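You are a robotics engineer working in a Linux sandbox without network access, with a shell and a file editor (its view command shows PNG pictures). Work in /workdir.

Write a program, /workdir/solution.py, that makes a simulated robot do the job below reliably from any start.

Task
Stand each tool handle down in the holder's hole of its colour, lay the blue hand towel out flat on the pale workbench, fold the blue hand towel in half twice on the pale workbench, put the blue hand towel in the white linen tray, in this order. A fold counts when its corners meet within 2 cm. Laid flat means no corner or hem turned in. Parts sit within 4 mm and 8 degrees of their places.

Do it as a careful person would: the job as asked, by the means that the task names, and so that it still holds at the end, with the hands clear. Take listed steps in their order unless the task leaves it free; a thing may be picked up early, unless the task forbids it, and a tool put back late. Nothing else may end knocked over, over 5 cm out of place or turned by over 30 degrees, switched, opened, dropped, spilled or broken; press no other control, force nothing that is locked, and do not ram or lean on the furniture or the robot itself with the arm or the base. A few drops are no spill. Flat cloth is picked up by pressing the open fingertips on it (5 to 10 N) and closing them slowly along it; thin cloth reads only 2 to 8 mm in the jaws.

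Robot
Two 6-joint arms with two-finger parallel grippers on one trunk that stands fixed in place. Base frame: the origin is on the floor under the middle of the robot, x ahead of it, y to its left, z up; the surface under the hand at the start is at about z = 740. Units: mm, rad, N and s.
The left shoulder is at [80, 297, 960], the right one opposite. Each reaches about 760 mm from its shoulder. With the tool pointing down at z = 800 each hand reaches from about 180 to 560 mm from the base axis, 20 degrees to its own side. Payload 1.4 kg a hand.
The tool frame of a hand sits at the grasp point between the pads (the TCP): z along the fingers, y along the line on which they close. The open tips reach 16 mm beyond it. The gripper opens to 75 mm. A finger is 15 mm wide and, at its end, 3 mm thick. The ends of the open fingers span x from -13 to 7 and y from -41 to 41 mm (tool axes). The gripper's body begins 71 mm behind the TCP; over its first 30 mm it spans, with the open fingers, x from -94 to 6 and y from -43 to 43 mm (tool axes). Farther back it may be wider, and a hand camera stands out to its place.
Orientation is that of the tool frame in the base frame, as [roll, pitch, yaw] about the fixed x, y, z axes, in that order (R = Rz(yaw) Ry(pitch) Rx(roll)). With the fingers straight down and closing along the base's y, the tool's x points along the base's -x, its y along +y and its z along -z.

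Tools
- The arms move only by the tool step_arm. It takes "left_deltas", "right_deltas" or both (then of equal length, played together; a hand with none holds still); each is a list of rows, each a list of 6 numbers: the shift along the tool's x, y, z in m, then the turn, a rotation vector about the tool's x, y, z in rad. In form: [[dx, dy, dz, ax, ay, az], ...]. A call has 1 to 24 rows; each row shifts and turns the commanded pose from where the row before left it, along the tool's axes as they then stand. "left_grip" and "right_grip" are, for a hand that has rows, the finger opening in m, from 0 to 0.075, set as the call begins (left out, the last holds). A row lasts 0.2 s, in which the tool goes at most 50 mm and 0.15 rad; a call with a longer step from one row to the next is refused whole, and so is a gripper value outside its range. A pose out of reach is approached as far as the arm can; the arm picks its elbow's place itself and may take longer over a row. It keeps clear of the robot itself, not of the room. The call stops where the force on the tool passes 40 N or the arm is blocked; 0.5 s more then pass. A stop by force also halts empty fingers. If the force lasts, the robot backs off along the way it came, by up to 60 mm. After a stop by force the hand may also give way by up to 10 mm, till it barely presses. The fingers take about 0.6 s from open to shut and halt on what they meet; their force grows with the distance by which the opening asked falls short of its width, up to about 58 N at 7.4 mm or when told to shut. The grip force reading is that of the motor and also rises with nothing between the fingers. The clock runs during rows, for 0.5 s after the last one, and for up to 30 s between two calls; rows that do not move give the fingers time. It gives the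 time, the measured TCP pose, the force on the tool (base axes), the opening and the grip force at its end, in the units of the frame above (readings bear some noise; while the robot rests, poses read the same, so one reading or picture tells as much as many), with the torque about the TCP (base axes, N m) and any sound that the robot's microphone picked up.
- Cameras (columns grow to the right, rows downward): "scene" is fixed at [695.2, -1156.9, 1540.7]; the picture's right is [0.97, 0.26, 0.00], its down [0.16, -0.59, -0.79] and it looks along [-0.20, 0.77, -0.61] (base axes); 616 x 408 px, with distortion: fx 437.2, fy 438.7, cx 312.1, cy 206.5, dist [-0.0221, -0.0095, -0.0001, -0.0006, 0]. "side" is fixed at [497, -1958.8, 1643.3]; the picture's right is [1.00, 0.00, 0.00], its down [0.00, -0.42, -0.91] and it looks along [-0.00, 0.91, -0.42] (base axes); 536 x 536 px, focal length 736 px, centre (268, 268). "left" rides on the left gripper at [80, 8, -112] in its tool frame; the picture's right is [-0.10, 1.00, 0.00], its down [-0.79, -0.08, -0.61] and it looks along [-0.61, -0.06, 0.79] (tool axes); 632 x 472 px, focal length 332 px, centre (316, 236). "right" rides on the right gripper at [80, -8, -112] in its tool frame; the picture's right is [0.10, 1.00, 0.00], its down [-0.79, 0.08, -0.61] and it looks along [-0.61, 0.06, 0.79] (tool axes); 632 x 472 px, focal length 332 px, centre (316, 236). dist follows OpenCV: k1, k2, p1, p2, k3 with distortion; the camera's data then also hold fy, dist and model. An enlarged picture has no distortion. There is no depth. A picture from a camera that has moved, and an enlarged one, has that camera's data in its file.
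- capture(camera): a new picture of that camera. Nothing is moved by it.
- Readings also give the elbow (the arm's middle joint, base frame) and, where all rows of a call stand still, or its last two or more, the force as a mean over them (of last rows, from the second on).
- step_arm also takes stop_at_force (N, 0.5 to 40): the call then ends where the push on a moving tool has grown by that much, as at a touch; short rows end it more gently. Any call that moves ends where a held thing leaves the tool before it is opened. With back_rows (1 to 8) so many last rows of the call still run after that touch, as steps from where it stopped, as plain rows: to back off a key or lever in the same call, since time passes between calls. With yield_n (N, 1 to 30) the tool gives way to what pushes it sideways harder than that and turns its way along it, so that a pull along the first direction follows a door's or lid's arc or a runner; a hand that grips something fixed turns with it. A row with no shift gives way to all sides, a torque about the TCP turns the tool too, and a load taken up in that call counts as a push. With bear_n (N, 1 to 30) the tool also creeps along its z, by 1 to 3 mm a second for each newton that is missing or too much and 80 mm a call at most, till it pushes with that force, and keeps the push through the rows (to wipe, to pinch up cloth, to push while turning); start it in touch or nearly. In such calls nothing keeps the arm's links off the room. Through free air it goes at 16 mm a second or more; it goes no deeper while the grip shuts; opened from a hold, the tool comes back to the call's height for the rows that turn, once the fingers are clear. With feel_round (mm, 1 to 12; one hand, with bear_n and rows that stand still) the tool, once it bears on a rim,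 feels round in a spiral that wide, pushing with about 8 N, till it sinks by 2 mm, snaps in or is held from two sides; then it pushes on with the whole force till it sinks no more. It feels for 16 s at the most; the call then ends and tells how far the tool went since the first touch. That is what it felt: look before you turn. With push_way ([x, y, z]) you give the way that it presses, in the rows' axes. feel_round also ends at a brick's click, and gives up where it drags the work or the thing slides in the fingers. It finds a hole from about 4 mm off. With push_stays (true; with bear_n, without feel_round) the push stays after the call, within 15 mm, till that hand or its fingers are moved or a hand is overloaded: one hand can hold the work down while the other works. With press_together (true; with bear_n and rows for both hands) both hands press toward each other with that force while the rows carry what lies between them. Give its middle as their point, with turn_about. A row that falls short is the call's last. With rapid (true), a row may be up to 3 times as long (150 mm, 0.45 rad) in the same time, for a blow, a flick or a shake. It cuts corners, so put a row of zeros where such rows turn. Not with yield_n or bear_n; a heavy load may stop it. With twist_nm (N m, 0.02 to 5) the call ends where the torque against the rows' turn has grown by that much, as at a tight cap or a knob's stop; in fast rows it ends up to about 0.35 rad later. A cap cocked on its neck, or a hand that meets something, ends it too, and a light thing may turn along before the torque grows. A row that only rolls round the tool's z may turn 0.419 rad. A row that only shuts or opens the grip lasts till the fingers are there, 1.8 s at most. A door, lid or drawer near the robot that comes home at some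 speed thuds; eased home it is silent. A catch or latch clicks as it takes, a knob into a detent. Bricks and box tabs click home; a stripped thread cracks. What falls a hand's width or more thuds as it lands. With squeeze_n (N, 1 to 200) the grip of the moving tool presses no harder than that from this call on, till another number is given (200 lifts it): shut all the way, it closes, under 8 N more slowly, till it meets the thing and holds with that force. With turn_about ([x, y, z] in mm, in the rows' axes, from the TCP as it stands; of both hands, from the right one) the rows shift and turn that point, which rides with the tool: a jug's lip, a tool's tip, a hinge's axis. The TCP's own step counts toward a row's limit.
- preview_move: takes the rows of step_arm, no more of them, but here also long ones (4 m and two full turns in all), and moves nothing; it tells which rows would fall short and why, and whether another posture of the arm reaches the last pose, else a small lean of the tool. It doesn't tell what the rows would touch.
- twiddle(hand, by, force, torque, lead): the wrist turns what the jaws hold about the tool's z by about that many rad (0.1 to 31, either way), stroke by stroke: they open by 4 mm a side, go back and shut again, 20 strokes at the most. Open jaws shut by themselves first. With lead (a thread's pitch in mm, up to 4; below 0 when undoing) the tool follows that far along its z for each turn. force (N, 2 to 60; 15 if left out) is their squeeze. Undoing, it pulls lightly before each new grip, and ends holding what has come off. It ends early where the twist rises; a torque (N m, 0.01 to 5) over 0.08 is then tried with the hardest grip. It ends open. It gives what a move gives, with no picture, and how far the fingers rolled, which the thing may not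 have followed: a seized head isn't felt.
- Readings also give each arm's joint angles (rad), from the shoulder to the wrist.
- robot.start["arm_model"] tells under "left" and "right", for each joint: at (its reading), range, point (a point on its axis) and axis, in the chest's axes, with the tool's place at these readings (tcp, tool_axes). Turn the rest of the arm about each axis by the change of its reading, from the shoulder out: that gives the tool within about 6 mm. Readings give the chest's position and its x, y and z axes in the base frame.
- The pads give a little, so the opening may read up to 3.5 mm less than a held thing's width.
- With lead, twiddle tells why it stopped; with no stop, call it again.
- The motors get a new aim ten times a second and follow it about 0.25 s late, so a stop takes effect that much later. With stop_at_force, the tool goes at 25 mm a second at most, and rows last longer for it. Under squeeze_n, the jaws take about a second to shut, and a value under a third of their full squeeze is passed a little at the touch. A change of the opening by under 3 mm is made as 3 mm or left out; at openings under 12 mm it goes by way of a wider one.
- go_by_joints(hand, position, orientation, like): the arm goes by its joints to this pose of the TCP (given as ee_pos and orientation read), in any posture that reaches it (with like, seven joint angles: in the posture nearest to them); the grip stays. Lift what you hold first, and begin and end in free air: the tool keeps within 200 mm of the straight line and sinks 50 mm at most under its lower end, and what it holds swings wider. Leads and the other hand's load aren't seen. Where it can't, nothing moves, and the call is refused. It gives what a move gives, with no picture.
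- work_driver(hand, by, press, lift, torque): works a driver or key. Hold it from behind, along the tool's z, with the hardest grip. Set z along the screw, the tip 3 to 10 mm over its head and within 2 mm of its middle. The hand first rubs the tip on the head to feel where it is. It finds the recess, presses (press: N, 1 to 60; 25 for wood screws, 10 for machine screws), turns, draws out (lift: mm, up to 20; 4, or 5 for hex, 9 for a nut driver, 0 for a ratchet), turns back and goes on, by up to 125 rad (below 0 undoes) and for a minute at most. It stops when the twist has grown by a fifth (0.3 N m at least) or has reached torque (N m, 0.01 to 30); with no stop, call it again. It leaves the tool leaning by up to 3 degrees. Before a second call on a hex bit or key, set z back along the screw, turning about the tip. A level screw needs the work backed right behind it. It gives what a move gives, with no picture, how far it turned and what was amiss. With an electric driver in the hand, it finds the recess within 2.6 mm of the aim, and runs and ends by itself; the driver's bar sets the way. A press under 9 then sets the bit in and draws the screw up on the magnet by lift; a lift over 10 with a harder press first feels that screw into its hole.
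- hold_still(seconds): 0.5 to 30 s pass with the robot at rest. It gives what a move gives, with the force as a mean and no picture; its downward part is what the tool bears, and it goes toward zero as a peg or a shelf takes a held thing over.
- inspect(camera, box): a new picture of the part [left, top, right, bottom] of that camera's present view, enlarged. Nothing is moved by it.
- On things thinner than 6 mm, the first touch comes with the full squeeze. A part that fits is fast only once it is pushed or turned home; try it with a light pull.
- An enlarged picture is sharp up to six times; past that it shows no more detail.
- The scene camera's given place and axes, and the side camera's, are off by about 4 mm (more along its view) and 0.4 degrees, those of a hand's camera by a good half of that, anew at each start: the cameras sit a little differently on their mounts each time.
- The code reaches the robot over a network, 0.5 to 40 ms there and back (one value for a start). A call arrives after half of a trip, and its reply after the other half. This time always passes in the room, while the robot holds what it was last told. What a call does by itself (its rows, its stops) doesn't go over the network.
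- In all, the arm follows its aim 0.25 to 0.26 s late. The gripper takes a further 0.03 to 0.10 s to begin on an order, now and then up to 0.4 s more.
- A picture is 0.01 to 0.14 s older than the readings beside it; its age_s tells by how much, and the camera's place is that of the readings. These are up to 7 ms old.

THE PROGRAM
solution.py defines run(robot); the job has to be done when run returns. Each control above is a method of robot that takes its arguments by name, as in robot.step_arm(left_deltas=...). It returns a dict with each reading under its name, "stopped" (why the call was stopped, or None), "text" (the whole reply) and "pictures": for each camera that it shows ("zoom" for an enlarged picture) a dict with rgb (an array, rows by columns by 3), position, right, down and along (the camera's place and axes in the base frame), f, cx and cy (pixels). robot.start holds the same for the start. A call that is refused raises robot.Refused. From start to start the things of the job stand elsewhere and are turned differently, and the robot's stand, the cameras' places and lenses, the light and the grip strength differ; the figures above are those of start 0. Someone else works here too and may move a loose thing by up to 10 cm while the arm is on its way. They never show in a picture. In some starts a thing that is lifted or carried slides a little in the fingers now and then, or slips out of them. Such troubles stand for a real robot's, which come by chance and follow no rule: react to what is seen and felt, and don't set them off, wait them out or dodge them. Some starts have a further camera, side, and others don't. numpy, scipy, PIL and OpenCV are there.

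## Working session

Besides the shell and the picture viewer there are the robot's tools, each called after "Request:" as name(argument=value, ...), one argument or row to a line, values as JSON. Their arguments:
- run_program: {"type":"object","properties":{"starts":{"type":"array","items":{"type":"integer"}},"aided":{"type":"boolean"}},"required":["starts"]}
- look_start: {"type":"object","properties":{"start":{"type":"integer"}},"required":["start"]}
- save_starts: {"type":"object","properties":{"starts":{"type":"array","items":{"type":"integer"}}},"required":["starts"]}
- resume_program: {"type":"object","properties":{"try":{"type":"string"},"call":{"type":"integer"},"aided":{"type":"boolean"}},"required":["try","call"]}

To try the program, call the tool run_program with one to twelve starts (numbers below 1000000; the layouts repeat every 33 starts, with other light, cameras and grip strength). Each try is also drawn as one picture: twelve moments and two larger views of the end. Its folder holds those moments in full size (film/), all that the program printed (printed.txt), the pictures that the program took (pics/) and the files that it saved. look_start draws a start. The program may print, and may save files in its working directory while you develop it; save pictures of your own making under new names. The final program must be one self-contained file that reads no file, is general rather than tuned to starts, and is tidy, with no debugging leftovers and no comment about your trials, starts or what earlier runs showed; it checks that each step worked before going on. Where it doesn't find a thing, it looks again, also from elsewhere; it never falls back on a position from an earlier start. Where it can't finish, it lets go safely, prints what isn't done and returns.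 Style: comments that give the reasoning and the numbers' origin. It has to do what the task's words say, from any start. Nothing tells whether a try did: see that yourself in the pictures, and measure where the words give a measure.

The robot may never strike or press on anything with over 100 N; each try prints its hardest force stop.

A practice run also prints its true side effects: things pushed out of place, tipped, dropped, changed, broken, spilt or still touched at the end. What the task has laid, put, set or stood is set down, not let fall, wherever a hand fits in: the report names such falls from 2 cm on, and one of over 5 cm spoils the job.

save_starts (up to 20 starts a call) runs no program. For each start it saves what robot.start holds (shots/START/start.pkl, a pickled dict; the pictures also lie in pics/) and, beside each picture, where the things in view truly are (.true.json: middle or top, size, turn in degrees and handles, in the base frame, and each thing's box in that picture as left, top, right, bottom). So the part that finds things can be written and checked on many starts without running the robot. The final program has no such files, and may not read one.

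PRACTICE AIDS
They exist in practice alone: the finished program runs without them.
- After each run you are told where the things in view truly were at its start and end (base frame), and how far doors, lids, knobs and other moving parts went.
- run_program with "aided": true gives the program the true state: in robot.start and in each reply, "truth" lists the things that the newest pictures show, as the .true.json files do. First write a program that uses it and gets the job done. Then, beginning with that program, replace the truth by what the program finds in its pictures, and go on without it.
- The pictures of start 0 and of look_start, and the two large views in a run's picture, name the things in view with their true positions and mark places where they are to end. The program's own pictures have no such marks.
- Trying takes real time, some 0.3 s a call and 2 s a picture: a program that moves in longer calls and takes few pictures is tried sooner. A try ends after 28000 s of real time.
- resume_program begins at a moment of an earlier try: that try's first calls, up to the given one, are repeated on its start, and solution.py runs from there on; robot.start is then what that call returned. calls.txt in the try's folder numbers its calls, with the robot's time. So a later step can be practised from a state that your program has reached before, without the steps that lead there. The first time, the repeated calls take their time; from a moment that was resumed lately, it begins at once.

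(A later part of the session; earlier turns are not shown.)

```bash
cd /workdir && cat src/65_towel.py src/70_towelwork.py
```

```text
# ---------------------------------------------------------------- handling cloth

# Where the left hand goes to look at the towel: x, offset from the middle of the free strip, z, yaw, lean.
# The right hand goes to the mirrored places.
TOWEL_LOOKOUTS = [(320, 190, 965, -80, -10), (290, 140, 990, -8, 0), (480, 140, 1000, -15, 27)]
SIDE = {"left": 1.0, "right": -1.0}
INSET = 16.0        # from a corner to the middle of the fingers, whose ends are 15 mm wide
# Ways to gather a pleat as the fingers close: the opening, how far the first finger is past the aim, and the pitch.
# A scoop takes up a hem with a pleat only 15 mm high, which falls open again; a higher one topples and tucks the
# hem in.  One finger starts on the bench beside the hem, the other on the cloth, and they meet half way.
SCOOP = [(37, -4, 2.5), (0, 14.5, 3.5)]
# For the four layers of the folded towel the pitch grows, so that the first finger stays on the bench.
STACK = [(58, -7, 8), (43, 6, 11), (29, 18, 16), (18, 27, 24), (0, 38, 24)]
# In a pinch both fingers are on the cloth.  To reach between the pads, a second layer needs a higher pleat.
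PINCH, WIDE_PINCH = ([(span, -span / 2, 0), (0, 0, 0)] for span in (37, 43))
PRESS = 8.0
HOLDS = 1.2         # the least opening that a pleat reads; empty fingers read up to 0.4


def lifted(poses, height):
    return {hand: raised(pose, height) for hand, pose in poses.items()}


def pitched(inward, degrees):
    """The turn that swings the fingers from straight down toward the heading `inward`."""
    return turn(np.radians(degrees) * vec(toward(inward - 90), 0))


class Grip:
    """How a hand takes the cloth: its fingers close along the heading `way`, which at a hem points into the cloth.
    Its yaw is counted from that heading."""

    def __init__(self, place, way, yaw, lean, stages=SCOOP):
        self.place, self.way, self.yaw, self.lean = place, way, yaw, lean
        self.span, self.stages = stages[0][0], np.array(stages[::-1]).T

    def pose(self, opening=None):
        opening = self.span if opening is None else opening
        past, pitch = (np.interp(opening, self.stages[0], column) for column in self.stages[1:])
        rotation = pitched(self.way, pitch) @ facing(self.way + self.yaw, self.lean)
        across = rotation[:, 1] * np.sign(rotation[:2, 1] @ toward(self.way))
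        tip = vec(self.place + past * toward(self.way), (BENCH if pitch else CLOTH) + 7 * abs(np.sin(np.radians(self.lean))))
        return tip - TIP * rotation[:, 2] + across * opening / 2, rotation


class Cloth:
    """What the hands can do with cloth on the free strip of bench between the tool board and the tray."""

    def __init__(self, rig, views, things):
        self.rig, self.arms = rig, rig.arms
        self.things = things                        # what the hands have to keep clear of, the holder first
        self.limit = things[0].middle[1] - 105      # the board reaches this far from the holder's middle
        self.edge = bench_edge(views, self.limit - 20)
        self.tray = find_tray(views)
        self.y = self.limit - 50 - TOWEL[1] / 2     # the middle of the strip
        self.towel, self.views, self.near = None, [], {}        # from the last survey, and from over the grips

    # ---- moving

    def go(self, *poses, **options):
        """Move the hands through poses, each a dict by hand; being stopped on the way fails the step."""
        trouble = self.rig.move({hand: [pose[hand] for pose in poses] for hand in poses[0]}, **options)
        if trouble:
            raise Failed(trouble)

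    def abreast(self, x, z, lean, width, yaw=0.0):
        """Both hands side by side over the strip, turned in by `yaw`."""
        return {hand: arm.eased((vec(x, self.y + SIDE[hand] * width / 2, z), facing(-SIDE[hand] * yaw, lean)))
                for hand, arm in self.arms.items()}

    def clear(self, poses, opening=50):
        """Whether the hands reach these poses and touch neither each other nor anything on the bench."""
        boxes = self.things + [BEAM] + ([self.tray] if self.tray else [])
        return (all(clear_of(boxes, pose, opening, 8) and self.arms[hand].reaches(pose) for hand, pose in poses.items())
                and (len(poses) == 1 or apart(poses, opening) > 27))

    def roomy(self, poses):
        """Poses above these, high enough to clear the standing tools.  The right hand makes room for both to turn."""
        most = {"left": np.inf, "right": poses["left"][0][1] - 310}
        return {hand: self.arms[hand].eased((np.clip(point, (285, -np.inf, 935), (540, most[hand], 1050)), rotation))
                for hand, (point, rotation) in poses.items()}

    def here(self):
        return {hand: self.rig.pose(hand) for hand in HANDS}

    def way_to(self, poses):
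        """The way to poses near the bench; a hand that has none stands aside."""
        poses = {**self.abreast(330, 950, 10, 560), **poses}
        return self.roomy(self.here()), self.roomy(poses), poses

    def allowed(self, poses):
        """Whether the robot would take the hands there, with 8 mm to spare toward its own body."""
        return self.rig.allows(*self.way_to({hand: (point - (8, 0, 0), rotation) for hand, (point, rotation) in poses.items()}))

    def hover(self, poses, opening=75):
        """Go to poses over the towel, and see that nobody has moved it meanwhile: no wood shows where it lay."""
        self.go(*self.way_to(poses), grips=dict.fromkeys(HANDS, opening))
        self.near = {hand: self.rig.look(hand) for hand in poses}
        for view in self.near.values():
            if (view.plan_mask(TABLE, CLOTH, shrunk(woody(view.rgb), 2)) & shrunk(self.towel.mask, 14)).sum() > 500:
                raise Failed("the towel has been moved")

    # ---- looking

    def survey(self):
        self.views = []
        self.go(self.roomy(self.here()), grips=dict.fromkeys(HANDS, 75))
        for x, aside, z, yaw, lean in TOWEL_LOOKOUTS:
            self.go(self.abreast(x, z, lean, 2 * aside, -yaw))
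            self.views += [self.rig.look(hand) for hand in HANDS]
        self.tray = find_tray(self.views) or self.tray
        self.towel = Towel(self.views)

    # ---- taking hold

    def press(self, poses, force):
        """Set the fingertips down at these poses and bear on them."""
        self.go(lifted(poses, 12), speed=90)
        self.rig.settle(lifted(poses, 12), 2.0)
        self.go(lifted(poses, 2), speed=50)
        self.rig.still(poses, 5, bear_n=force)

    def let_up(self, poses, height):
        """Lift after pressing, which has left the command some 20 mm too deep.  The robot may take the cloth's
        settling in the fingers for a slip and stop once."""
        for hand in poses:
            self.arms[hand].command = self.arms[hand].q.copy()
        if self.rig.move(lifted(poses, height + 20), speed=90):
            self.go(lifted(poses, height), speed=90)

    def slide(self, hand, start, end):
        """Draw the cloth over the bench under one hand's fingertips: it slides more easily on wood than on them."""
        for lean, swerve in itertools.product((-12, -24, 0, 12, 24), (30, 60, 0, -30)):
            rotation = facing(heading(start - self.arms[hand].points[0][:2]) + swerve * SIDE[hand], lean)
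            first, last = ({hand: (vec(place, CLOTH + 3) - TIP * rotation[:, 2], rotation)} for place in (start, end))
            if self.clear(last, 16) and self.clear(first, 16) and self.allowed(first):
                break
        else:
            raise Failed("the fingers can't get at the towel to draw it")
        self.hover(lifted(first, 50), 16)
        self.press(first, 4)
        rows = int(norm(end - start) / 16) + 1
        self.rig.follow({hand: [between(first[hand], last[hand], (k + 1) / rows) for k in range(rows)]}, pressing=True, bear_n=4)
        self.let_up({hand: self.rig.pose(hand)}, 50)

    def plan_grips(self, spots, swerves=(0, 8, -8, 16, -16), **kind):
        """The most natural grips that the robot can make, or None.  `spots` gives each hand's place and way.
        The hands face each other, leaning apart to make room."""
        options = {hand: [] for hand in spots}
        for hand, swerve, lean in itertools.product(spots, swerves, (8, 0, 13, 18, 24, -8, -16, -24)):
            grip = Grip(*spots[hand], swerve - 90 * SIDE[hand], lean, **kind)
            if self.clear({hand: grip.pose()}) and self.clear({hand: raised(grip.pose(), 75)}, 75):
                options[hand].append((abs(swerve - swerves[0]) / 6 + ((lean - 5) / 14) ** 2, grip))
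        previews = 0
        for choice in sorted(itertools.product(*options.values()), key=lambda choice: sum(cost for cost, _ in choice)):
            grips = {hand: grip for hand, (_, grip) in zip(spots, choice)}
            poses = {hand: grip.pose() for hand, grip in grips.items()}
            if previews < 10 and (len(poses) == 1 or apart(poses, 50) > 36 + 2 * previews):
                previews += 1
                if self.allowed(poses):
                    return grips
        return None

    def work_fingers(self, grips, openings):
        """Press the fingertips on the cloth and take them through these openings."""
        stages = [{hand: grip.pose(opening) for hand, grip in grips.items()} for opening in openings]
        self.press(stages[0], PRESS)
        for (before, after), opening in zip(itertools.pairwise(stages), openings[1:]):
            options = {f"{hand}_grip": opening / 1000 for hand in grips}
            for hand, (point, rotation) in before.items():
                # The fingers drag the hand about as they close; most of that is taken back at each stage.
                shift = after[hand][0] - point + 0.6 * vec((point - self.rig.pose(hand)[0])[:2], 0)
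                options[f"{hand}_deltas"] = [list(vec(rotation.T @ shift / 1000, rotvec(rotation.T @ after[hand][1])) / 3)] * 3
            self.rig.call("step_arm", bear_n=PRESS, **options)
        self.let_up(stages[-1], 20)

    def take(self, grips, check=lambda: None):
        """Gather the pleats, with the hands over their places, and lift them a little.  The fingers close by 6 mm at
        a time: in longer jerks a lower layer is left behind.  A bad hold is smoothed out again."""
        span = next(iter(grips.values())).span
        self.go({hand: raised(grip.pose(), 40) for hand, grip in grips.items()}, grips=dict.fromkeys(grips, span))
        self.work_fingers(grips, [*range(span, 12, -6), 0])
        try:
            self.check_hold(grips)
            check()
        except Failed:
            self.work_fingers(grips, [0, span / 2, span])
            raise

    def holding(self):
        return [hand for hand in HANDS if HOLDS < self.arms[hand].opening < 14]

    def check_hold(self, hands):
        if set(hands) - set(self.holding()):
            raise Failed("the towel is not in the fingers")

    def carry(self, *poses, **options):
        self.go(*poses, **options)
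        self.check_hold(poses[0])

    def release(self, hands, opening=50):
        """Open the fingers, draw them back off the cloth, and rise."""
        self.rig.still(hands, 4, grips=dict.fromkeys(hands, opening))
        back = {hand: (point - 30 * rotation[:, 2], rotation) for hand in hands for point, rotation in [self.rig.pose(hand)]}
        self.go(back, {hand: self.arms[hand].tilted(raised(pose, 35)) for hand, pose in back.items()}, speed=80)

    def holds(self, hand, place, z, way, pitch, lean):
        """The pose of a hand that holds cloth which trails toward `way`, as near as its wrist and reach allow."""
        arm = self.arms[hand]
        radial = heading(place - arm.points[0][:2])
        yaw = radial + np.clip(wrap(way - 90 * SIDE[hand] - radial), -104, 104)       # the wrist rolls by 118 degrees
        return arm.tilted((vec(place, z), pitched(way, pitch) @ facing(yaw, lean)))

    def pair(self, middle, z, way, pitch, width, leans=(8, 8)):
        """Both hands, facing each other along an edge of the cloth that runs across the heading `way`."""
        return {hand: self.holds(hand, middle + SIDE[hand] * width / 2 * toward(way + 90), z, way, pitch, lean)
                for hand, lean in zip(HANDS, leans)}


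# ---------------------------------------------------------------- spreading, folding and putting away the towel

# The swing that lays the towel out, row by row: x from its far end, height from the hanging one, pitch.  The hands
# go forward briskly and come back down as the free hem swings out, so that it lands flat and pointing away.
SWING = [(-130, 0, 95), (-65, 0, 95), (0, 0, 95), (0, -15, 95), (-8, -53, 92), (-45, -75, 88), (-90, -97, 84),
         (-135, -125, 78), (-175, -160, 70)]
SWING_END = 700.0       # the arms reach no farther at that height
# Laying down a hanging piece: how far the hands still are from its end, their height, and their pitch toward it.
# They go along faster than they sink, or the lower edge digs in and turns under.  The half that comes to lie on top
# goes round the inside of the bend and gains some millimetres, the fewer the more the fingers point along the cloth.
FIRST_FOLD = [(264, 270, 5), (250, 245, 10), (151, 196, 10), (50, 85, 10), (15, 50, 10), (0, 35, 10)]
SECOND_FOLD = [(215, 175, 25), (205, 150, 28), (160, 136, 35), (95, 100, 45), (35, 55, 55), (0, 30, 55)]
INTO_TRAY = [(245, 305, 15), (238, 245, 15), (150, 200, 15), (50, 90, 15), (15, 55, 10), (0, 42, 5)]
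STEPS = ["lay the towel out flat", "fold the towel once", "fold the towel twice", "put the towel in the tray"]
SHAPES = [TOWEL, TOWEL / (2, 1), TOWEL / 2]


class Towelwork(Cloth):

    # ---- laying it out flat

    @staticmethod
    def lies(towel, size, slack):
        """Whether the outline is a rectangle of that size."""
        box, stray = towel.rectangle()
        return np.all(np.abs(2 * box.half - sorted(size)[::-1]) < slack) and stray < slack

    def free_hem(self, towel):
        """The left and right corner of a short hem that lies free on the robot's side of the towel, or None."""
        def doubt(pair):
            left, right = pair
            length = (right.index - left.index) % len(towel.rim)
            return (min(left.flaw, 3) + min(right.flaw, 3) + abs(length - TOWEL[1]) / 20
                    + (wrap(heading(left.point - right.point) - 90) / 50) ** 2)

        pair = min(itertools.permutations(towel.corners, 2), key=doubt, default=None)
        return dict(zip(HANDS, pair)) if pair and doubt(pair) < 7 else None

    @staticmethod
    def spot(hand, corner):
        """Where a hand scoops up the short hem at its corner, and the way into the cloth."""
        along = corner.ahead if hand == "left" else corner.behind
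        return corner.point + INSET * along, heading(along) + 90 * SIDE[hand]

    def draw(self, corners):
        """Draw the corner that lies worst toward where the hands can best take it."""
        best = {hand: vec(self.edge + 145, self.y + SIDE[hand] * 105) for hand in corners}
        hand = max(corners, key=lambda hand: norm(corners[hand].point - best[hand]))
        inside = 54 * corners[hand].inward
        self.slide(hand, corners[hand].point + inside, best[hand] + inside)

    def take_hem(self, corners, grips):
        self.hover({hand: raised(grip.pose(), 75) for hand, grip in grips.items()})
        for hand, grip in grips.items():
            point = corners[hand].point
            near = Towel([self.near[hand]], Grid(point - 100, point + 100, 0.5))
            corner = min(near.corners, key=lambda corner: norm(corner.point - point), default=None)
            if not corner or norm(corner.point - point) > 25:
                raise Failed("the corner is no longer where it was")
            place, way = self.spot(hand, corner)
            line = place + np.arange(-30, 30, 0.5)[:, None] * toward(way)
            grip.place = line[np.argmax(near.covers(line))]
        self.take(grips)

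    def swing_out(self):
        """Hang the towel from the held hem, and lay it out with that hem near the robot."""
        width, top = 245, BENCH + TOWEL[0] + 3

        def at(x, z, pitch):
            return self.pair(vec(x, self.y), z, 0, pitch, width)

        self.carry(at(310, 900, 5), at(340, 1020, 35), at(420, 1150, 65), at(SWING_END - 195, top + 5, 92), speed=150)
        for width in np.arange(253, TOWEL[1] + 5, 10):      # spread the hands till the hem holds them back
            self.carry(at(SWING_END - 195, top, 95), speed=60)
            reached = norm(self.rig.pose("left")[0] - self.rig.pose("right")[0])
            if reached < width - 9:
                break
        width = reached
        self.rig.call("hold_still", seconds=2)
        swing = [at(SWING_END + dx, top + dz, pitch) for dx, dz, pitch in SWING]
        trouble = self.rig.follow({hand: [poses[hand] for poses in swing] for hand in HANDS}, rapid=True)
        if trouble:
            raise Failed(trouble)
        near = max(self.edge + 40, 255)
        self.carry(at(near + 70, BENCH + 95, 15), at(near + 30, BENCH + 50, 5), at(near, BENCH + 41, 0), speed=130)
        self.release(HANDS)

    def pat(self, towel):
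        """Press down the small tents that the scoops have left at the near corners."""
        _, left, right, _ = towel.sides(0)
        across = unit(left - right)
        way = heading(across) - 90
        grips = self.plan_grips({hand: (corner + 14 * toward(way) - 11 * SIDE[hand] * across, way)
                                 for hand, corner in zip(HANDS, (left, right))}, stages=PINCH)
        if grips:
            poses = {hand: grip.pose() for hand, grip in grips.items()}
            self.hover(lifted(poses, 45), 0)
            self.press(poses, PRESS)
            self.let_up(poses, 25)

    def spread(self, towel):
        """One step toward a flat towel."""
        corners = self.free_hem(towel)
        if not corners:
            raise Failed("no short hem lies free")
        grips = self.plan_grips({hand: self.spot(hand, corner) for hand, corner in corners.items()})
        if grips:
            self.take_hem(corners, grips)
            self.swing_out()
        else:
            self.draw(corners)

    # ---- folding it

    def lopsided(self, hand, way):
        """How much farther the held piece reaches from the fingers toward the heading `way` than away from it."""
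        view, point = self.rig.look(hand), self.rig.pose(hand)[0][:2]
        offsets = Towel([view], Grid(point - 220, point + 220, 1.0)).rim - point
        along = offsets[np.abs(SIDE[hand] * offsets @ toward(way + 90) + 15) < 15] @ toward(way)
        return along.max() + along.min()

    def fold(self, towel, stages, insets, middle, way, sign, laying):
        """Fold the piece across its length.  Taken up by the middle of its long sides, the two halves hang side by
        side.  They are laid down together about `middle`, trailing toward the heading `way` or (sign -1) from it."""
        far_left, near_left, near_right, far_right = towel.sides(towel.rectangle()[0].yaw)
        left, right = (far_left + near_left) / 2, (far_right + near_right) / 2
        half, across = (norm(far_left - near_left) + norm(far_right - near_right)) / 4, unit(left - right)
        left, right, lying = left - insets[0] * across, right + insets[1] * across, heading(across) - 90
        grips = self.plan_grips({"left": (left, lying), "right": (right, lying)}, swerves=(0,), stages=stages)
        if not grips:
            raise Failed("the hands can't get at the towel to fold it")
        held = norm(grips["left"].pose()[0] - grips["right"].pose()[0]) + 3, [grip.lean for grip in grips.values()]
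        path = [self.pair(middle + sign * (short + 15 - half / 2) * toward(way), BENCH + z, way, sign * pitch, *held)
                for short, z, pitch in laying]

        def check():
            if stages is WIDE_PINCH:
                self.go({hand: raised(grip.pose(0), 40) for hand, grip in grips.items()}, speed=90)
                print("lopsided", [round(self.lopsided(hand, lying)) for hand in HANDS])

        self.hover({hand: raised(grip.pose(), 60) for hand, grip in grips.items()}, stages[0][0])
        self.take(grips, check)
        self.carry(*[self.pair((left + right) / 2, BENCH + z, lying, pitch, *held) for z, pitch in ((0.7 * half, 5), (half + 36, 20))],
                   path[0], speed=120)
        self.rig.call("hold_still", seconds=2)
        self.carry(*path[1:], speed=110)
        self.release(HANDS, 30 if stages is WIDE_PINCH else 50)

    # ---- putting it away

    def look_in_tray(self):
        """Two views from over the tray, which also tell where it now stands."""
        arm, views = self.arms["right"], []
        for x in (330, 480):
            place = vec(x, self.tray.middle[1] + 30 if self.tray else -430)
            pose = arm.tilted((vec(place, 1000), facing(heading(place - arm.points[0][:2]), 0)))
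            self.go(*self.way_to({"right": pose})[1:], grips={"right": 75})
            views.append(self.rig.look("right"))
        self.tray = find_tray(views) or self.tray
        if not self.tray:
            raise Failed("the tray is nowhere to be seen")
        return views

    def stow(self, towel):
        """Scoop up the folded towel by the short side with its hems, near the corners so that they stay together,
        and lay it along the tray."""
        self.look_in_tray()
        far_left, near_left, near_right, far_right = towel.sides(0)
        along = (far_left + near_left - far_right - near_right) / 2
        length, way = norm(along), heading(along)
        grips = self.plan_grips({"right": (far_right + 55 * unit(near_right - far_right), way)},
                                swerves=(180, 188, 172), stages=STACK)
        if not grips:
            raise Failed("the hand can't get at the folded towel")
        grip, arm = grips["right"], self.arms["right"]
        aside = norm((near_right + far_right) / 2 - grip.place)

        def over(share, z):
            return {"right": arm.tilted((vec(grip.place + share * along, BENCH + z), facing(way + grip.yaw)))}

        def at(short, z, pitch):
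            yaw = self.tray.yaw
            place = self.tray.middle + aside * toward(yaw - 90) + (short - length / 2 + 12) * toward(yaw)
            return {"right": arm.tilted((vec(place, TRAY_FLOOR + z), pitched(yaw, pitch) @ facing(yaw - 90)))}

        self.hover({"right": raised(grip.pose(), 60)}, STACK[0][0])
        self.take(grips)
        self.carry(over(0.2, 0.5 * length), over(0.5, length + 75), at(*INTO_TRAY[0]), speed=120)
        self.rig.call("hold_still", seconds=1.5)
        self.carry(*[at(*step) for step in INTO_TRAY[1:]], speed=110)
        self.release(["right"], 40)

    def in_tray(self):
        views = self.look_in_tray()
        try:
            return self.tray.distance(Towel(views, z=TRAY_FLOOR + 3).rim).max() < 5
        except Failed:
            return False

    # ---- the whole job

    def let_go(self):
        """After a failed step: cloth that is still held is laid down, trailing away from the robot."""
        hands = self.holding()
        if hands and max(self.rig.pose(hand)[0][2] for hand in hands) > BENCH + 70:
            for x, z, pitch in ((520, 1150, 60), (480, 960, 40), (self.edge + 120, 800, 5)):
                poses = self.pair(vec(x, self.y), z, 0, pitch, 220)
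                self.rig.move({hand: poses[hand] if hand in hands else self.abreast(330, 1000, 10, 640)[hand] for hand in HANDS}, speed=140)
        self.release(HANDS)

    def run(self):
        """Look, and take the next step from how the towel lies.  Returns the steps that aren't done."""
        done, patted = 0, False
        for _ in range(20):
            try:
                self.survey()
                towel = self.towel
                done = next((k + 1 for k in range(min(done + 1, len(SHAPES))) if self.lies(towel, SHAPES[k], 14)), 0)
                if done == 0:
                    patted = False
                    self.spread(towel)
                elif done == 1 and not patted:
                    patted = True
                    self.pat(towel)
                elif done == 1:
                    self.fold(towel, PINCH, (14, 14), vec(max(430, self.edge + 200), min(self.limit - 195, 20)), 56, -1, FIRST_FOLD)
                elif done == 2:
                    self.fold(towel, WIDE_PINCH, (18, 23), vec(435, self.y - 20), 0, 1, SECOND_FOLD)
                else:
                    self.stow(towel)
                    if self.in_tray():
                        return []
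            except Failed as failure:
                print(f"the towel: {failure}")
                self.let_go()
        return STEPS[done:]
```

```bash
cd /workdir && cat src/20_view.py src/30_rig.py src/45_room.py src/60_towel_sight.py src/90_run.py
```

```text
# ---------------------------------------------------------------- pictures

def camera_axes(picture):
    return np.array([picture["right"], picture["down"], picture["along"]]).T


class View:
    """A picture without distortion, and the true pose of its camera."""

    def __init__(self, picture, pose, hidden=None, gains=1.0):
        self.rgb = np.clip(picture["rgb"][..., :3] * gains, 0, 255).astype(np.uint8)
        self.f = picture["f"]
        self.centre = vec(picture["cx"], picture["cy"]) - 0.5      # pixel centres lie at whole numbers here
        self.position, self.axes = pose
        self.hidden = np.zeros(self.rgb.shape[:2], bool) if hidden is None else hidden

    def project(self, points):
        local = (np.asarray(points, float) - self.position) @ self.axes
        return self.f * local[..., :2] / np.maximum(local[..., 2:], 1e-3) + self.centre

    def rays(self, pixels):
        flat = (np.asarray(pixels, float) - self.centre) / self.f
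        return np.concatenate([flat, np.ones(flat.shape[:-1] + (1,))], -1) @ self.axes.T

    def at_height(self, pixels, z):
        rays = self.rays(pixels)
        return self.position + rays * (z - self.position[2]) / np.minimum(rays[..., 2:], -1e-3)

    def plan(self, grid, z=BENCH, image=None):
        """The picture as if it lay in the level plane z, on the grid; and which cells it shows."""
        to_camera = self.axes.T @ np.column_stack([[0, grid.step, 0], [grid.step, 0, 0], vec(grid.low, z) - self.position])
        mapping = np.array([[self.f, 0, self.centre[0]], [0, self.f, self.centre[1]], [0, 0, 1]]) @ to_camera
        size = grid.shape[::-1]
        plan = cv2.warpPerspective(self.rgb if image is None else image, mapping, size,
                                   flags=cv2.INTER_LINEAR | cv2.WARP_INVERSE_MAP, borderMode=cv2.BORDER_REPLICATE)
        shown = np.pad(~self.hidden[2:-2, 2:-2], 2).astype(np.uint8)
        seen = cv2.warpPerspective(shown, mapping, size, flags=cv2.INTER_NEAREST | cv2.WARP_INVERSE_MAP) > 0
        depth = to_camera[2, 0] * np.arange(size[0]) + to_camera[2, 1] * np.arange(size[1])[:, None] + to_camera[2, 2]
        return plan, seen & (depth > 1)

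    def plan_mask(self, grid, z, mask):
        plan, seen = self.plan(grid, z, mask.astype(np.uint8) * 255)
        return (plan > 127) & seen


class Grid:
    """Cells on a level plane; rows run along x, columns along y."""

    def __init__(self, low, high, step):
        self.low, self.step = vec(low)[:2], step
        self.shape = tuple(int(n) for n in np.ceil((vec(high)[:2] - self.low) / step))

    def place(self, pixels):
        """From (column, row) to (x, y)."""
        return self.low + self.step * np.asarray(pixels, float)[..., ::-1]

    def pixel(self, places):
        return ((np.asarray(places, float)[..., :2] - self.low) / self.step)[..., ::-1]

    def sample(self, image, places):
        cells = np.clip(np.rint(self.pixel(places)[..., ::-1]).astype(int), 0, np.array(self.shape) - 1)
        return image[cells[..., 0], cells[..., 1]]

    def places(self):
        return self.low + self.step * np.moveaxis(np.indices(self.shape), 0, -1)


def disc(radius):
    return cv2.getStructuringElement(cv2.MORPH_ELLIPSE, (2 * int(radius) + 1,) * 2)


def grown(mask, radius):
    return cv2.dilate(mask.astype(np.uint8), disc(radius)) > 0


def shrunk(mask, radius):
    return cv2.erode(mask.astype(np.uint8), disc(radius)) > 0


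def patches(mask, least=1):
    """The connected parts of a mask with at least so many cells, largest first."""
    count, labels, stats, _ = cv2.connectedComponentsWithStats(mask.astype(np.uint8))
    order = sorted(range(1, count), key=lambda k: -stats[k, cv2.CC_STAT_AREA])
    return [labels == k for k in order if stats[k, cv2.CC_STAT_AREA] >= least]


def outline(mask):
    """The longest outer contour, as (column, row)."""
    contours = cv2.findContours(mask.astype(np.uint8), cv2.RETR_EXTERNAL, cv2.CHAIN_APPROX_NONE)[0]
    return max(contours, key=len)[:, 0].astype(float)


# ---------------------------------------------------------------- moving and looking

class Rig:
    """The robot, driven in true coordinates."""

    ROW = 0.2       # seconds

    def __init__(self, robot):
        self.robot = robot
        self.arms = {hand: Arm(hand, robot.start) for hand in HANDS}
        self.gripper = {hand: None for hand in HANDS}       # the pixels that the open gripper covers
        self.gains = {hand: 1.0 for hand in HANDS}          # these take out each camera's colour cast
        self.clock = self.calm_at = 0.0

    def call(self, name, **arguments):
        try:
            reply = getattr(self.robot, name)(**arguments)
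        except self.robot.Refused as refusal:
            raise Failed(f"{name} was refused: {refusal}") from refusal
        if "clock" in reply:
            self.clock = reply["clock"]
            for arm in self.arms.values():
                arm.read(reply)
        return reply

    def pose(self, hand):
        return self.arms[hand].pose

    def follow(self, paths, grips=None, pressing=False, **options):
        """Play equally long lists of poses, a row each.  Returns why the robot stopped short, or None."""
        arms = [self.arms[hand] for hand in paths]
        ahead = list(np.stack([arm.commands(paths[arm.hand]) for arm in arms], axis=1))
        elbows = np.array([[arm.q for arm in arms]] + ahead)[..., 2]
        scale = 3 if options.get("rapid") else 1
        options.update({f"{hand}_grip": width / 1000 for hand, width in (grips or {}).items()})
        while ahead:
            rows = []
            while ahead and len(rows) < 24:
                row = np.array([arm.row(arm.command, angles) for arm, angles in zip(arms, ahead[0])])
                if np.any(np.linalg.norm(row.reshape(-1, 2, 3), axis=2) > scale * vec(0.049, 0.147)):
                    ahead.insert(0, (ahead[0] + [arm.command for arm in arms]) / 2)
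                    continue
                rows.append(row)
                for arm, angles in zip(arms, ahead.pop(0)):
                    arm.command = angles
            try:
                reply = self.call("step_arm", **{f"{hand}_deltas": [row[k].tolist() for row in rows] for k, hand in enumerate(paths)}, **options)
            except Failed as refusal:
                reply = {"stopped": str(refusal), "text": ""}
            astray = max(norm(arm.chain(arm.command)[0] - arm.chain(arm.q)[0]) for arm in arms)
            trouble = reply["stopped"] or ("out of reach" if "out of reach" in reply["text"] and astray > 25 else None)
            if trouble or not pressing:
                for hand in paths:
                    self.resync(hand)
            if trouble:
                return trouble
        # After a move with the elbow nearly straight, the hand takes two seconds to come to where it is read.
        if np.any((elbows.min(axis=0) < 1.0) & (np.ptp(elbows, axis=0) > 0.1)):
            self.calm_at = self.clock + 2.5
        return None

    def calm(self):
        if self.calm_at > self.clock + 0.5:
            self.call("hold_still", seconds=self.calm_at - self.clock)

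    def resync(self, hand):
        """In free air a motor rests within its friction of the command, so any more is error in the record."""
        arm = self.arms[hand]
        arm.command = arm.q + np.clip(arm.command - arm.q, -1.25 * arm.FRICTION, 1.25 * arm.FRICTION)

    def move(self, targets, speed=190.0, spin=0.55, **options):
        """Go straight through each hand's poses, all hands in step; speed in mm/s, spin in rad/s."""
        targets = {hand: [self.pose(hand)] + (way if isinstance(way, list) else [way]) for hand, way in targets.items()}
        paths = {hand: [] for hand in targets}
        for k in range(1, max(map(len, targets.values()))):
            legs = {hand: (way[min(k - 1, len(way) - 1)], way[min(k, len(way) - 1)]) for hand, way in targets.items()}
            seconds = max(max(norm(b[0] - a[0]) / speed, norm(rotvec(a[1].T @ b[1])) / spin) for a, b in legs.values())
            count = max(1, int(np.ceil(seconds / self.ROW)))
            for hand, (a, b) in legs.items():
                paths[hand] += [between(a, b, (i + 1) / count) for i in range(count)]
        return self.follow(paths, **options)

    def allows(self, *poses):
        """Whether the robot would take the hands through these poses (dicts by hand) without meeting itself."""
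        rows, parts = {}, 24 // len(poses)
        for hand in poses[0]:
            arm = self.arms[hand]
            legs = itertools.pairwise([arm.pose] + [pose[hand] for pose in poses])
            try:
                angles = [arm.command] + arm.commands([between(a, b, k / parts) for a, b in legs for k in range(1, parts + 1)])
            except OutOfReach:
                return False
            rows[f"{hand}_deltas"] = [arm.row(a, b).tolist() for a, b in itertools.pairwise(angles)]
        return "fall short" not in self.call("preview_move", **rows)["text"]

    def settle(self, targets, within=1.5):
        """Take out what friction left over; returns the largest distance that remains."""
        self.calm()
        for attempt in range(5):
            misses = {hand: norm(self.pose(hand)[0] - pose[0]) for hand, pose in targets.items()}
            astray = {hand: [targets[hand]] for hand, miss in misses.items() if miss > within}
            if not astray or attempt == 4:
                return max(misses.values())
            self.follow(astray)

    def still(self, hands, rows, grips=None, **options):
        """Rows that leave the command where it is."""
        options.update({f"{hand}_deltas": [[0.0] * 6] * rows for hand in hands})
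        options.update({f"{hand}_grip": width / 1000 for hand, width in (grips or {}).items()})
        return self.call("step_arm", **options)

    def look(self, hand):
        arm = self.arms[hand]
        self.calm()
        picture = self.call("capture", camera=hand)["pictures"][hand]
        return View(picture, arm.camera_pose(arm.pose), self.gripper[hand], self.gains[hand])

    def look_closely(self, hand, point, reach):
        """An enlarged picture of what lies within `reach` of a point in the hand camera's present view."""
        arm = self.arms[hand]
        self.calm()
        view = View(arm.picture, arm.camera_pose(arm.pose))
        size = vec(view.rgb.shape[1::-1])
        half = reach * view.f / norm(point - view.position) * size / size[1]
        middle = np.clip(view.project(point), half, size - half)
        picture = self.call("inspect", camera=hand, box=[int(v) for v in vec(middle - half, middle + half)])["pictures"]["zoom"]
        return View(picture, arm.camera_pose(arm.pose), gains=self.gains[hand])


# ---------------------------------------------------------------- keeping clear of things

class Box:
    """A thing standing on the bench: its middle, the heading of its length, its size and the height of its top."""

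    def __init__(self, middle, yaw, length, width, top):
        self.middle, self.yaw, self.half, self.top = vec(middle)[:2], yaw, vec(length, width) / 2, top
        self.axes = np.array([toward(yaw), toward(yaw + 90)])

    def distance(self, points):
        """In plan; negative inside."""
        return (np.abs((np.asarray(points)[..., :2] - self.middle) @ self.axes.T) - self.half).max(axis=-1)

    def corners(self):
        return self.middle + (self.half * [[1, 1], [-1, 1], [-1, -1], [1, -1]]) @ self.axes


BEAM = Box((0, 0), 90, 900, 300, 885)       # the robot's own shoulder beam


def hand_points(pose, opening):
    """Points on the skin of a gripper.  A finger is a wedge, upright on the camera's side and slanting on the other."""
    finger = opening / 2
    # Slices across the tool's z: z, x from, x to, half the width.
    slices = np.array([(TIP, -10, 6, finger + 3), (-10, -35, 6, finger + 12), (-45, -94, 6, max(finger + 25, 43)),
                       (-100, -94, 6, 45), (-170, -80, -10, 35)])
    points = [vec(x0 + (x1 - x0) * u, half * v, z)
              for a, b in itertools.pairwise(slices) for z, x0, x1, half in np.linspace(a, b, 4)
              for u in np.linspace(0, 1, 5) for v in (-1, 0, 1)]
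    camera = [vec(103 + dx, y, -130 + dz) for dx, dz in ((16, 0), (-16, 0), (0, 16), (0, -16)) for y in (-20, 20)]
    return pose[0] + np.array(points + camera) @ pose[1].T


def clear_of(boxes, pose, opening, margin=2.0):
    points = hand_points(pose, opening)
    return not any(np.any((box.distance(points) < margin) & (points[:, 2] < box.top + margin)) for box in boxes)


def apart(poses, opening):
    """The gap between the two grippers."""
    left, right = (hand_points(poses[hand], opening) for hand in HANDS)
    return np.linalg.norm(left[:, None] - right, axis=2).min()


# ---------------------------------------------------------------- seeing the towel

CLOTH = BENCH + 2.0     # top of one layer of the towel
TABLE = Grid((120, -760), (860, 480), 1.0)
# Sizes measured in pictures.
TOWEL = vec(472, 294)
TRAY, TRAY_RIM, TRAY_FLOOR = vec(320, 225), BENCH + 30, BENCH + 4


def bluish(rgb):
    """The towel has 1.6 times as much blue as red, wood 0.6 and white or grey things at most 1.1.
    Its blurred border is taken up to where it is half wood."""
    red, green, blue = channels(rgb)
    return grown((blue > 1.25 * red) & (blue > 1.04 * green), 2) & (blue > 0.95 * red)


def blackish(rgb):
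    """The robot's own dark grey."""
    return (rgb.max(axis=2) < 75) & (np.ptp(rgb, axis=2) < 12)


def silhouette(views, colour, grid, z):
    """Which cells of the level plane z have that colour, and which are seen at all.  What stands up covers too
    much in a slanting view, never too little: so one view of something else there decides."""
    inside, outside = np.zeros(grid.shape, bool), np.zeros(grid.shape, bool)
    places = grid.places().astype(np.float32)
    for view in views:
        mask = colour(view.rgb)
        seen = view.plan_mask(grid, z, ~grown(shrunk(blackish(view.rgb) & ~mask, 2), 4))
        seen &= np.linalg.norm(places - view.position[:2].astype(np.float32), axis=2) < 1.9 * (view.position[2] - z)
        mask = view.plan_mask(grid, z, mask)
        inside |= seen & mask
        outside |= seen & ~mask
    return inside & ~outside, inside | outside


def bench_edge(views, limit):
    """The x of the bench's near edge: there the floor's yellow gives way to paler wood, all along y up to `limit`."""
    grid = Grid((BEAM.half[1], limit - 550), (400, limit), 1.5)
    rises = []
    for view in views:
        plan, seen = view.plan(grid)
        seen &= woody(plan)
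        tint = np.log((plan[..., 2] + 8.0) / (plan[..., 0] + 8.0))
        rises.append(np.where(seen[4:] & seen[:-4], np.clip(tint[4:] - tint[:-4], -0.15, 0.15), 0).sum(axis=1))
    return grid.low[0] + grid.step * (np.argmax(ndimage.gaussian_filter1d(sum(rises), 1.5)) + 2)


def find_tray(views):
    """The large white rectangle on the bench, or None."""
    grid = Grid((120, -860), (860, 480), 2.0)
    white = silhouette(views, whitish, grid, TRAY_RIM)[0]
    for patch in patches(grown(shrunk(shrunk(grown(white, 3), 3), 8), 8), 0.3 * TRAY.prod() / grid.step ** 2):
        middle, size, degrees = cv2.minAreaRect(grid.place(outline(patch)).astype(np.float32))
        if np.abs(sorted(size) - TRAY[::-1]).max() < 25:
            return Box(middle, wrap(2 * (degrees + (90 if size[1] > size[0] else 0))) / 2, *TRAY, TRAY_RIM)
    return None


def rim(mask, grid):
    """The outline of a mask as points 1 mm apart, anticlockwise."""
    points = ndimage.gaussian_filter1d(grid.place(outline(mask)), 1.5 / grid.step, axis=0, mode="wrap")
    if cv2.contourArea(points.astype(np.float32), oriented=True) < 0:
        points = points[::-1]
    points = np.vstack([points, points[:1]])
    along = np.r_[0, np.cumsum(np.linalg.norm(np.diff(points, axis=0), axis=1))]
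    return np.column_stack([np.interp(np.arange(along[-1]), along, points[:, k]) for k in range(2)])


class Corner:
    """A place where the outline juts out."""

    def __init__(self, points, index):
        self.index = index
        self.point = points[index]
        around = np.roll(points, -index, axis=0)
        (a, self.ahead, rough_a), (b, self.behind, rough_b) = fit_line(around[5:36]), fit_line(around[:-36:-1][4:])
        self.angle = np.degrees(np.arctan2(cross(self.ahead, self.behind), self.ahead @ self.behind)) % 360
        self.inward = toward(heading(self.ahead) + self.angle / 2)
        # The towel's own corner is square and sharp, with straight hems; a fold's is blunt or round.
        apex = a + self.ahead * cross(b - a, self.behind) / max(cross(self.ahead, self.behind), 0.1)
        self.flaw = abs(self.angle - 90) / 20 + max(norm(apex - self.point) - 2, 0) / 3 + (rough_a + rough_b) / 2
        if self.flaw < 1:
            self.point = apex


def corners_of(points):
    """The corners along an outline."""
    ahead, behind = np.roll(points, -22, axis=0) - points, np.roll(points, 22, axis=0) - points
    angle = np.degrees(np.arctan2(cross(ahead, behind), (ahead * behind).sum(axis=1))) % 360
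    sharpest = (angle == ndimage.minimum_filter1d(angle, 51, mode="wrap")) & (angle < 140)
    return [Corner(points, index) for index in np.flatnonzero(sharpest)]


class Towel:
    """The towel as it lies, from views of it."""

    def __init__(self, views, grid=TABLE, z=CLOTH):
        blue, seen = silhouette(views, bluish, grid, z)
        # Gaps between the views count as towel where it lies all round them.
        found = patches(blue | (~seen & shrunk(grown(blue, 12 / grid.step), 12 / grid.step)), 2000 / grid.step ** 2)
        if not found:
            raise Failed("the towel is not in sight")
        self.grid, self.mask = grid, ndimage.binary_fill_holes(found[0])
        self.area = self.mask.sum() * grid.step ** 2
        self.rim = rim(self.mask, grid)
        self.middle = grid.places()[self.mask].mean(axis=0)
        self.corners = corners_of(self.rim)

    def covers(self, places):
        return self.grid.sample(self.mask, places)

    def rectangle(self):
        """The rectangle that most of the outline follows, and how far the outline strays from it at worst."""
        middle, size, degrees = cv2.minAreaRect(self.rim.astype(np.float32))
        box = Box(middle, wrap(2 * (degrees + (90 if size[1] > size[0] else 0))) / 2, max(size), min(size), CLOTH)

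        def strays(x):
            return Box(x[:2], *x[2:], CLOTH).distance(self.rim)

        x = optimize.least_squares(strays, vec(box.middle, box.yaw, 2 * box.half), loss="cauchy", f_scale=3).x
        return Box(x[:2], *x[2:], CLOTH), np.abs(strays(x)).max()

    def sides(self, way):
        """The rectangle's four corners from lines fitted to its sides: far left, near left, near right and
        far right, when one looks toward the heading `way`."""
        box = self.rectangle()[0]
        quarters = round(wrap(way - box.yaw) / 90)
        box = Box(box.middle, box.yaw + 90 * quarters, *(2 * np.roll(box.half, quarters)), CLOTH)
        local = (self.rim - box.middle) @ box.axes.T
        lines = []
        for axis, sign in ((0, 1), (1, 1), (0, -1), (1, -1)):
            near = (np.abs(local[:, axis] - sign * box.half[axis]) < 14) & (np.abs(local[:, 1 - axis]) < box.half[1 - axis] - 18)
            if near.sum() < 30:
                raise Failed("the towel has no four straight sides")
            lines.append(fit_line(self.rim[near][np.argsort(local[near, 1 - axis])])[:2])
        return [a + u * cross(b - a, v) / cross(u, v) for (a, u), (b, v) in zip(lines, lines[1:] + lines[:1])]


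# ---------------------------------------------------------------- the job

def run(robot):
    rig = Rig(robot)
    undone = [f"stand the {colour} tool in its hole" for colour in COLOURS] + STEPS
    try:
        views = calibrate(rig)
        tools = Toolwork(rig, views)
        undone = [f"stand the {colour} tool in its hole" for colour in tools.run()] + STEPS
        if tools.holes:
            undone = undone[:-len(STEPS)] + Towelwork(rig, views, tools.holder()).run()
    except Failed as failure:
        print(f"stopped: {failure}")
    print("not done: " + "; ".join(undone) if undone else "all done")
```

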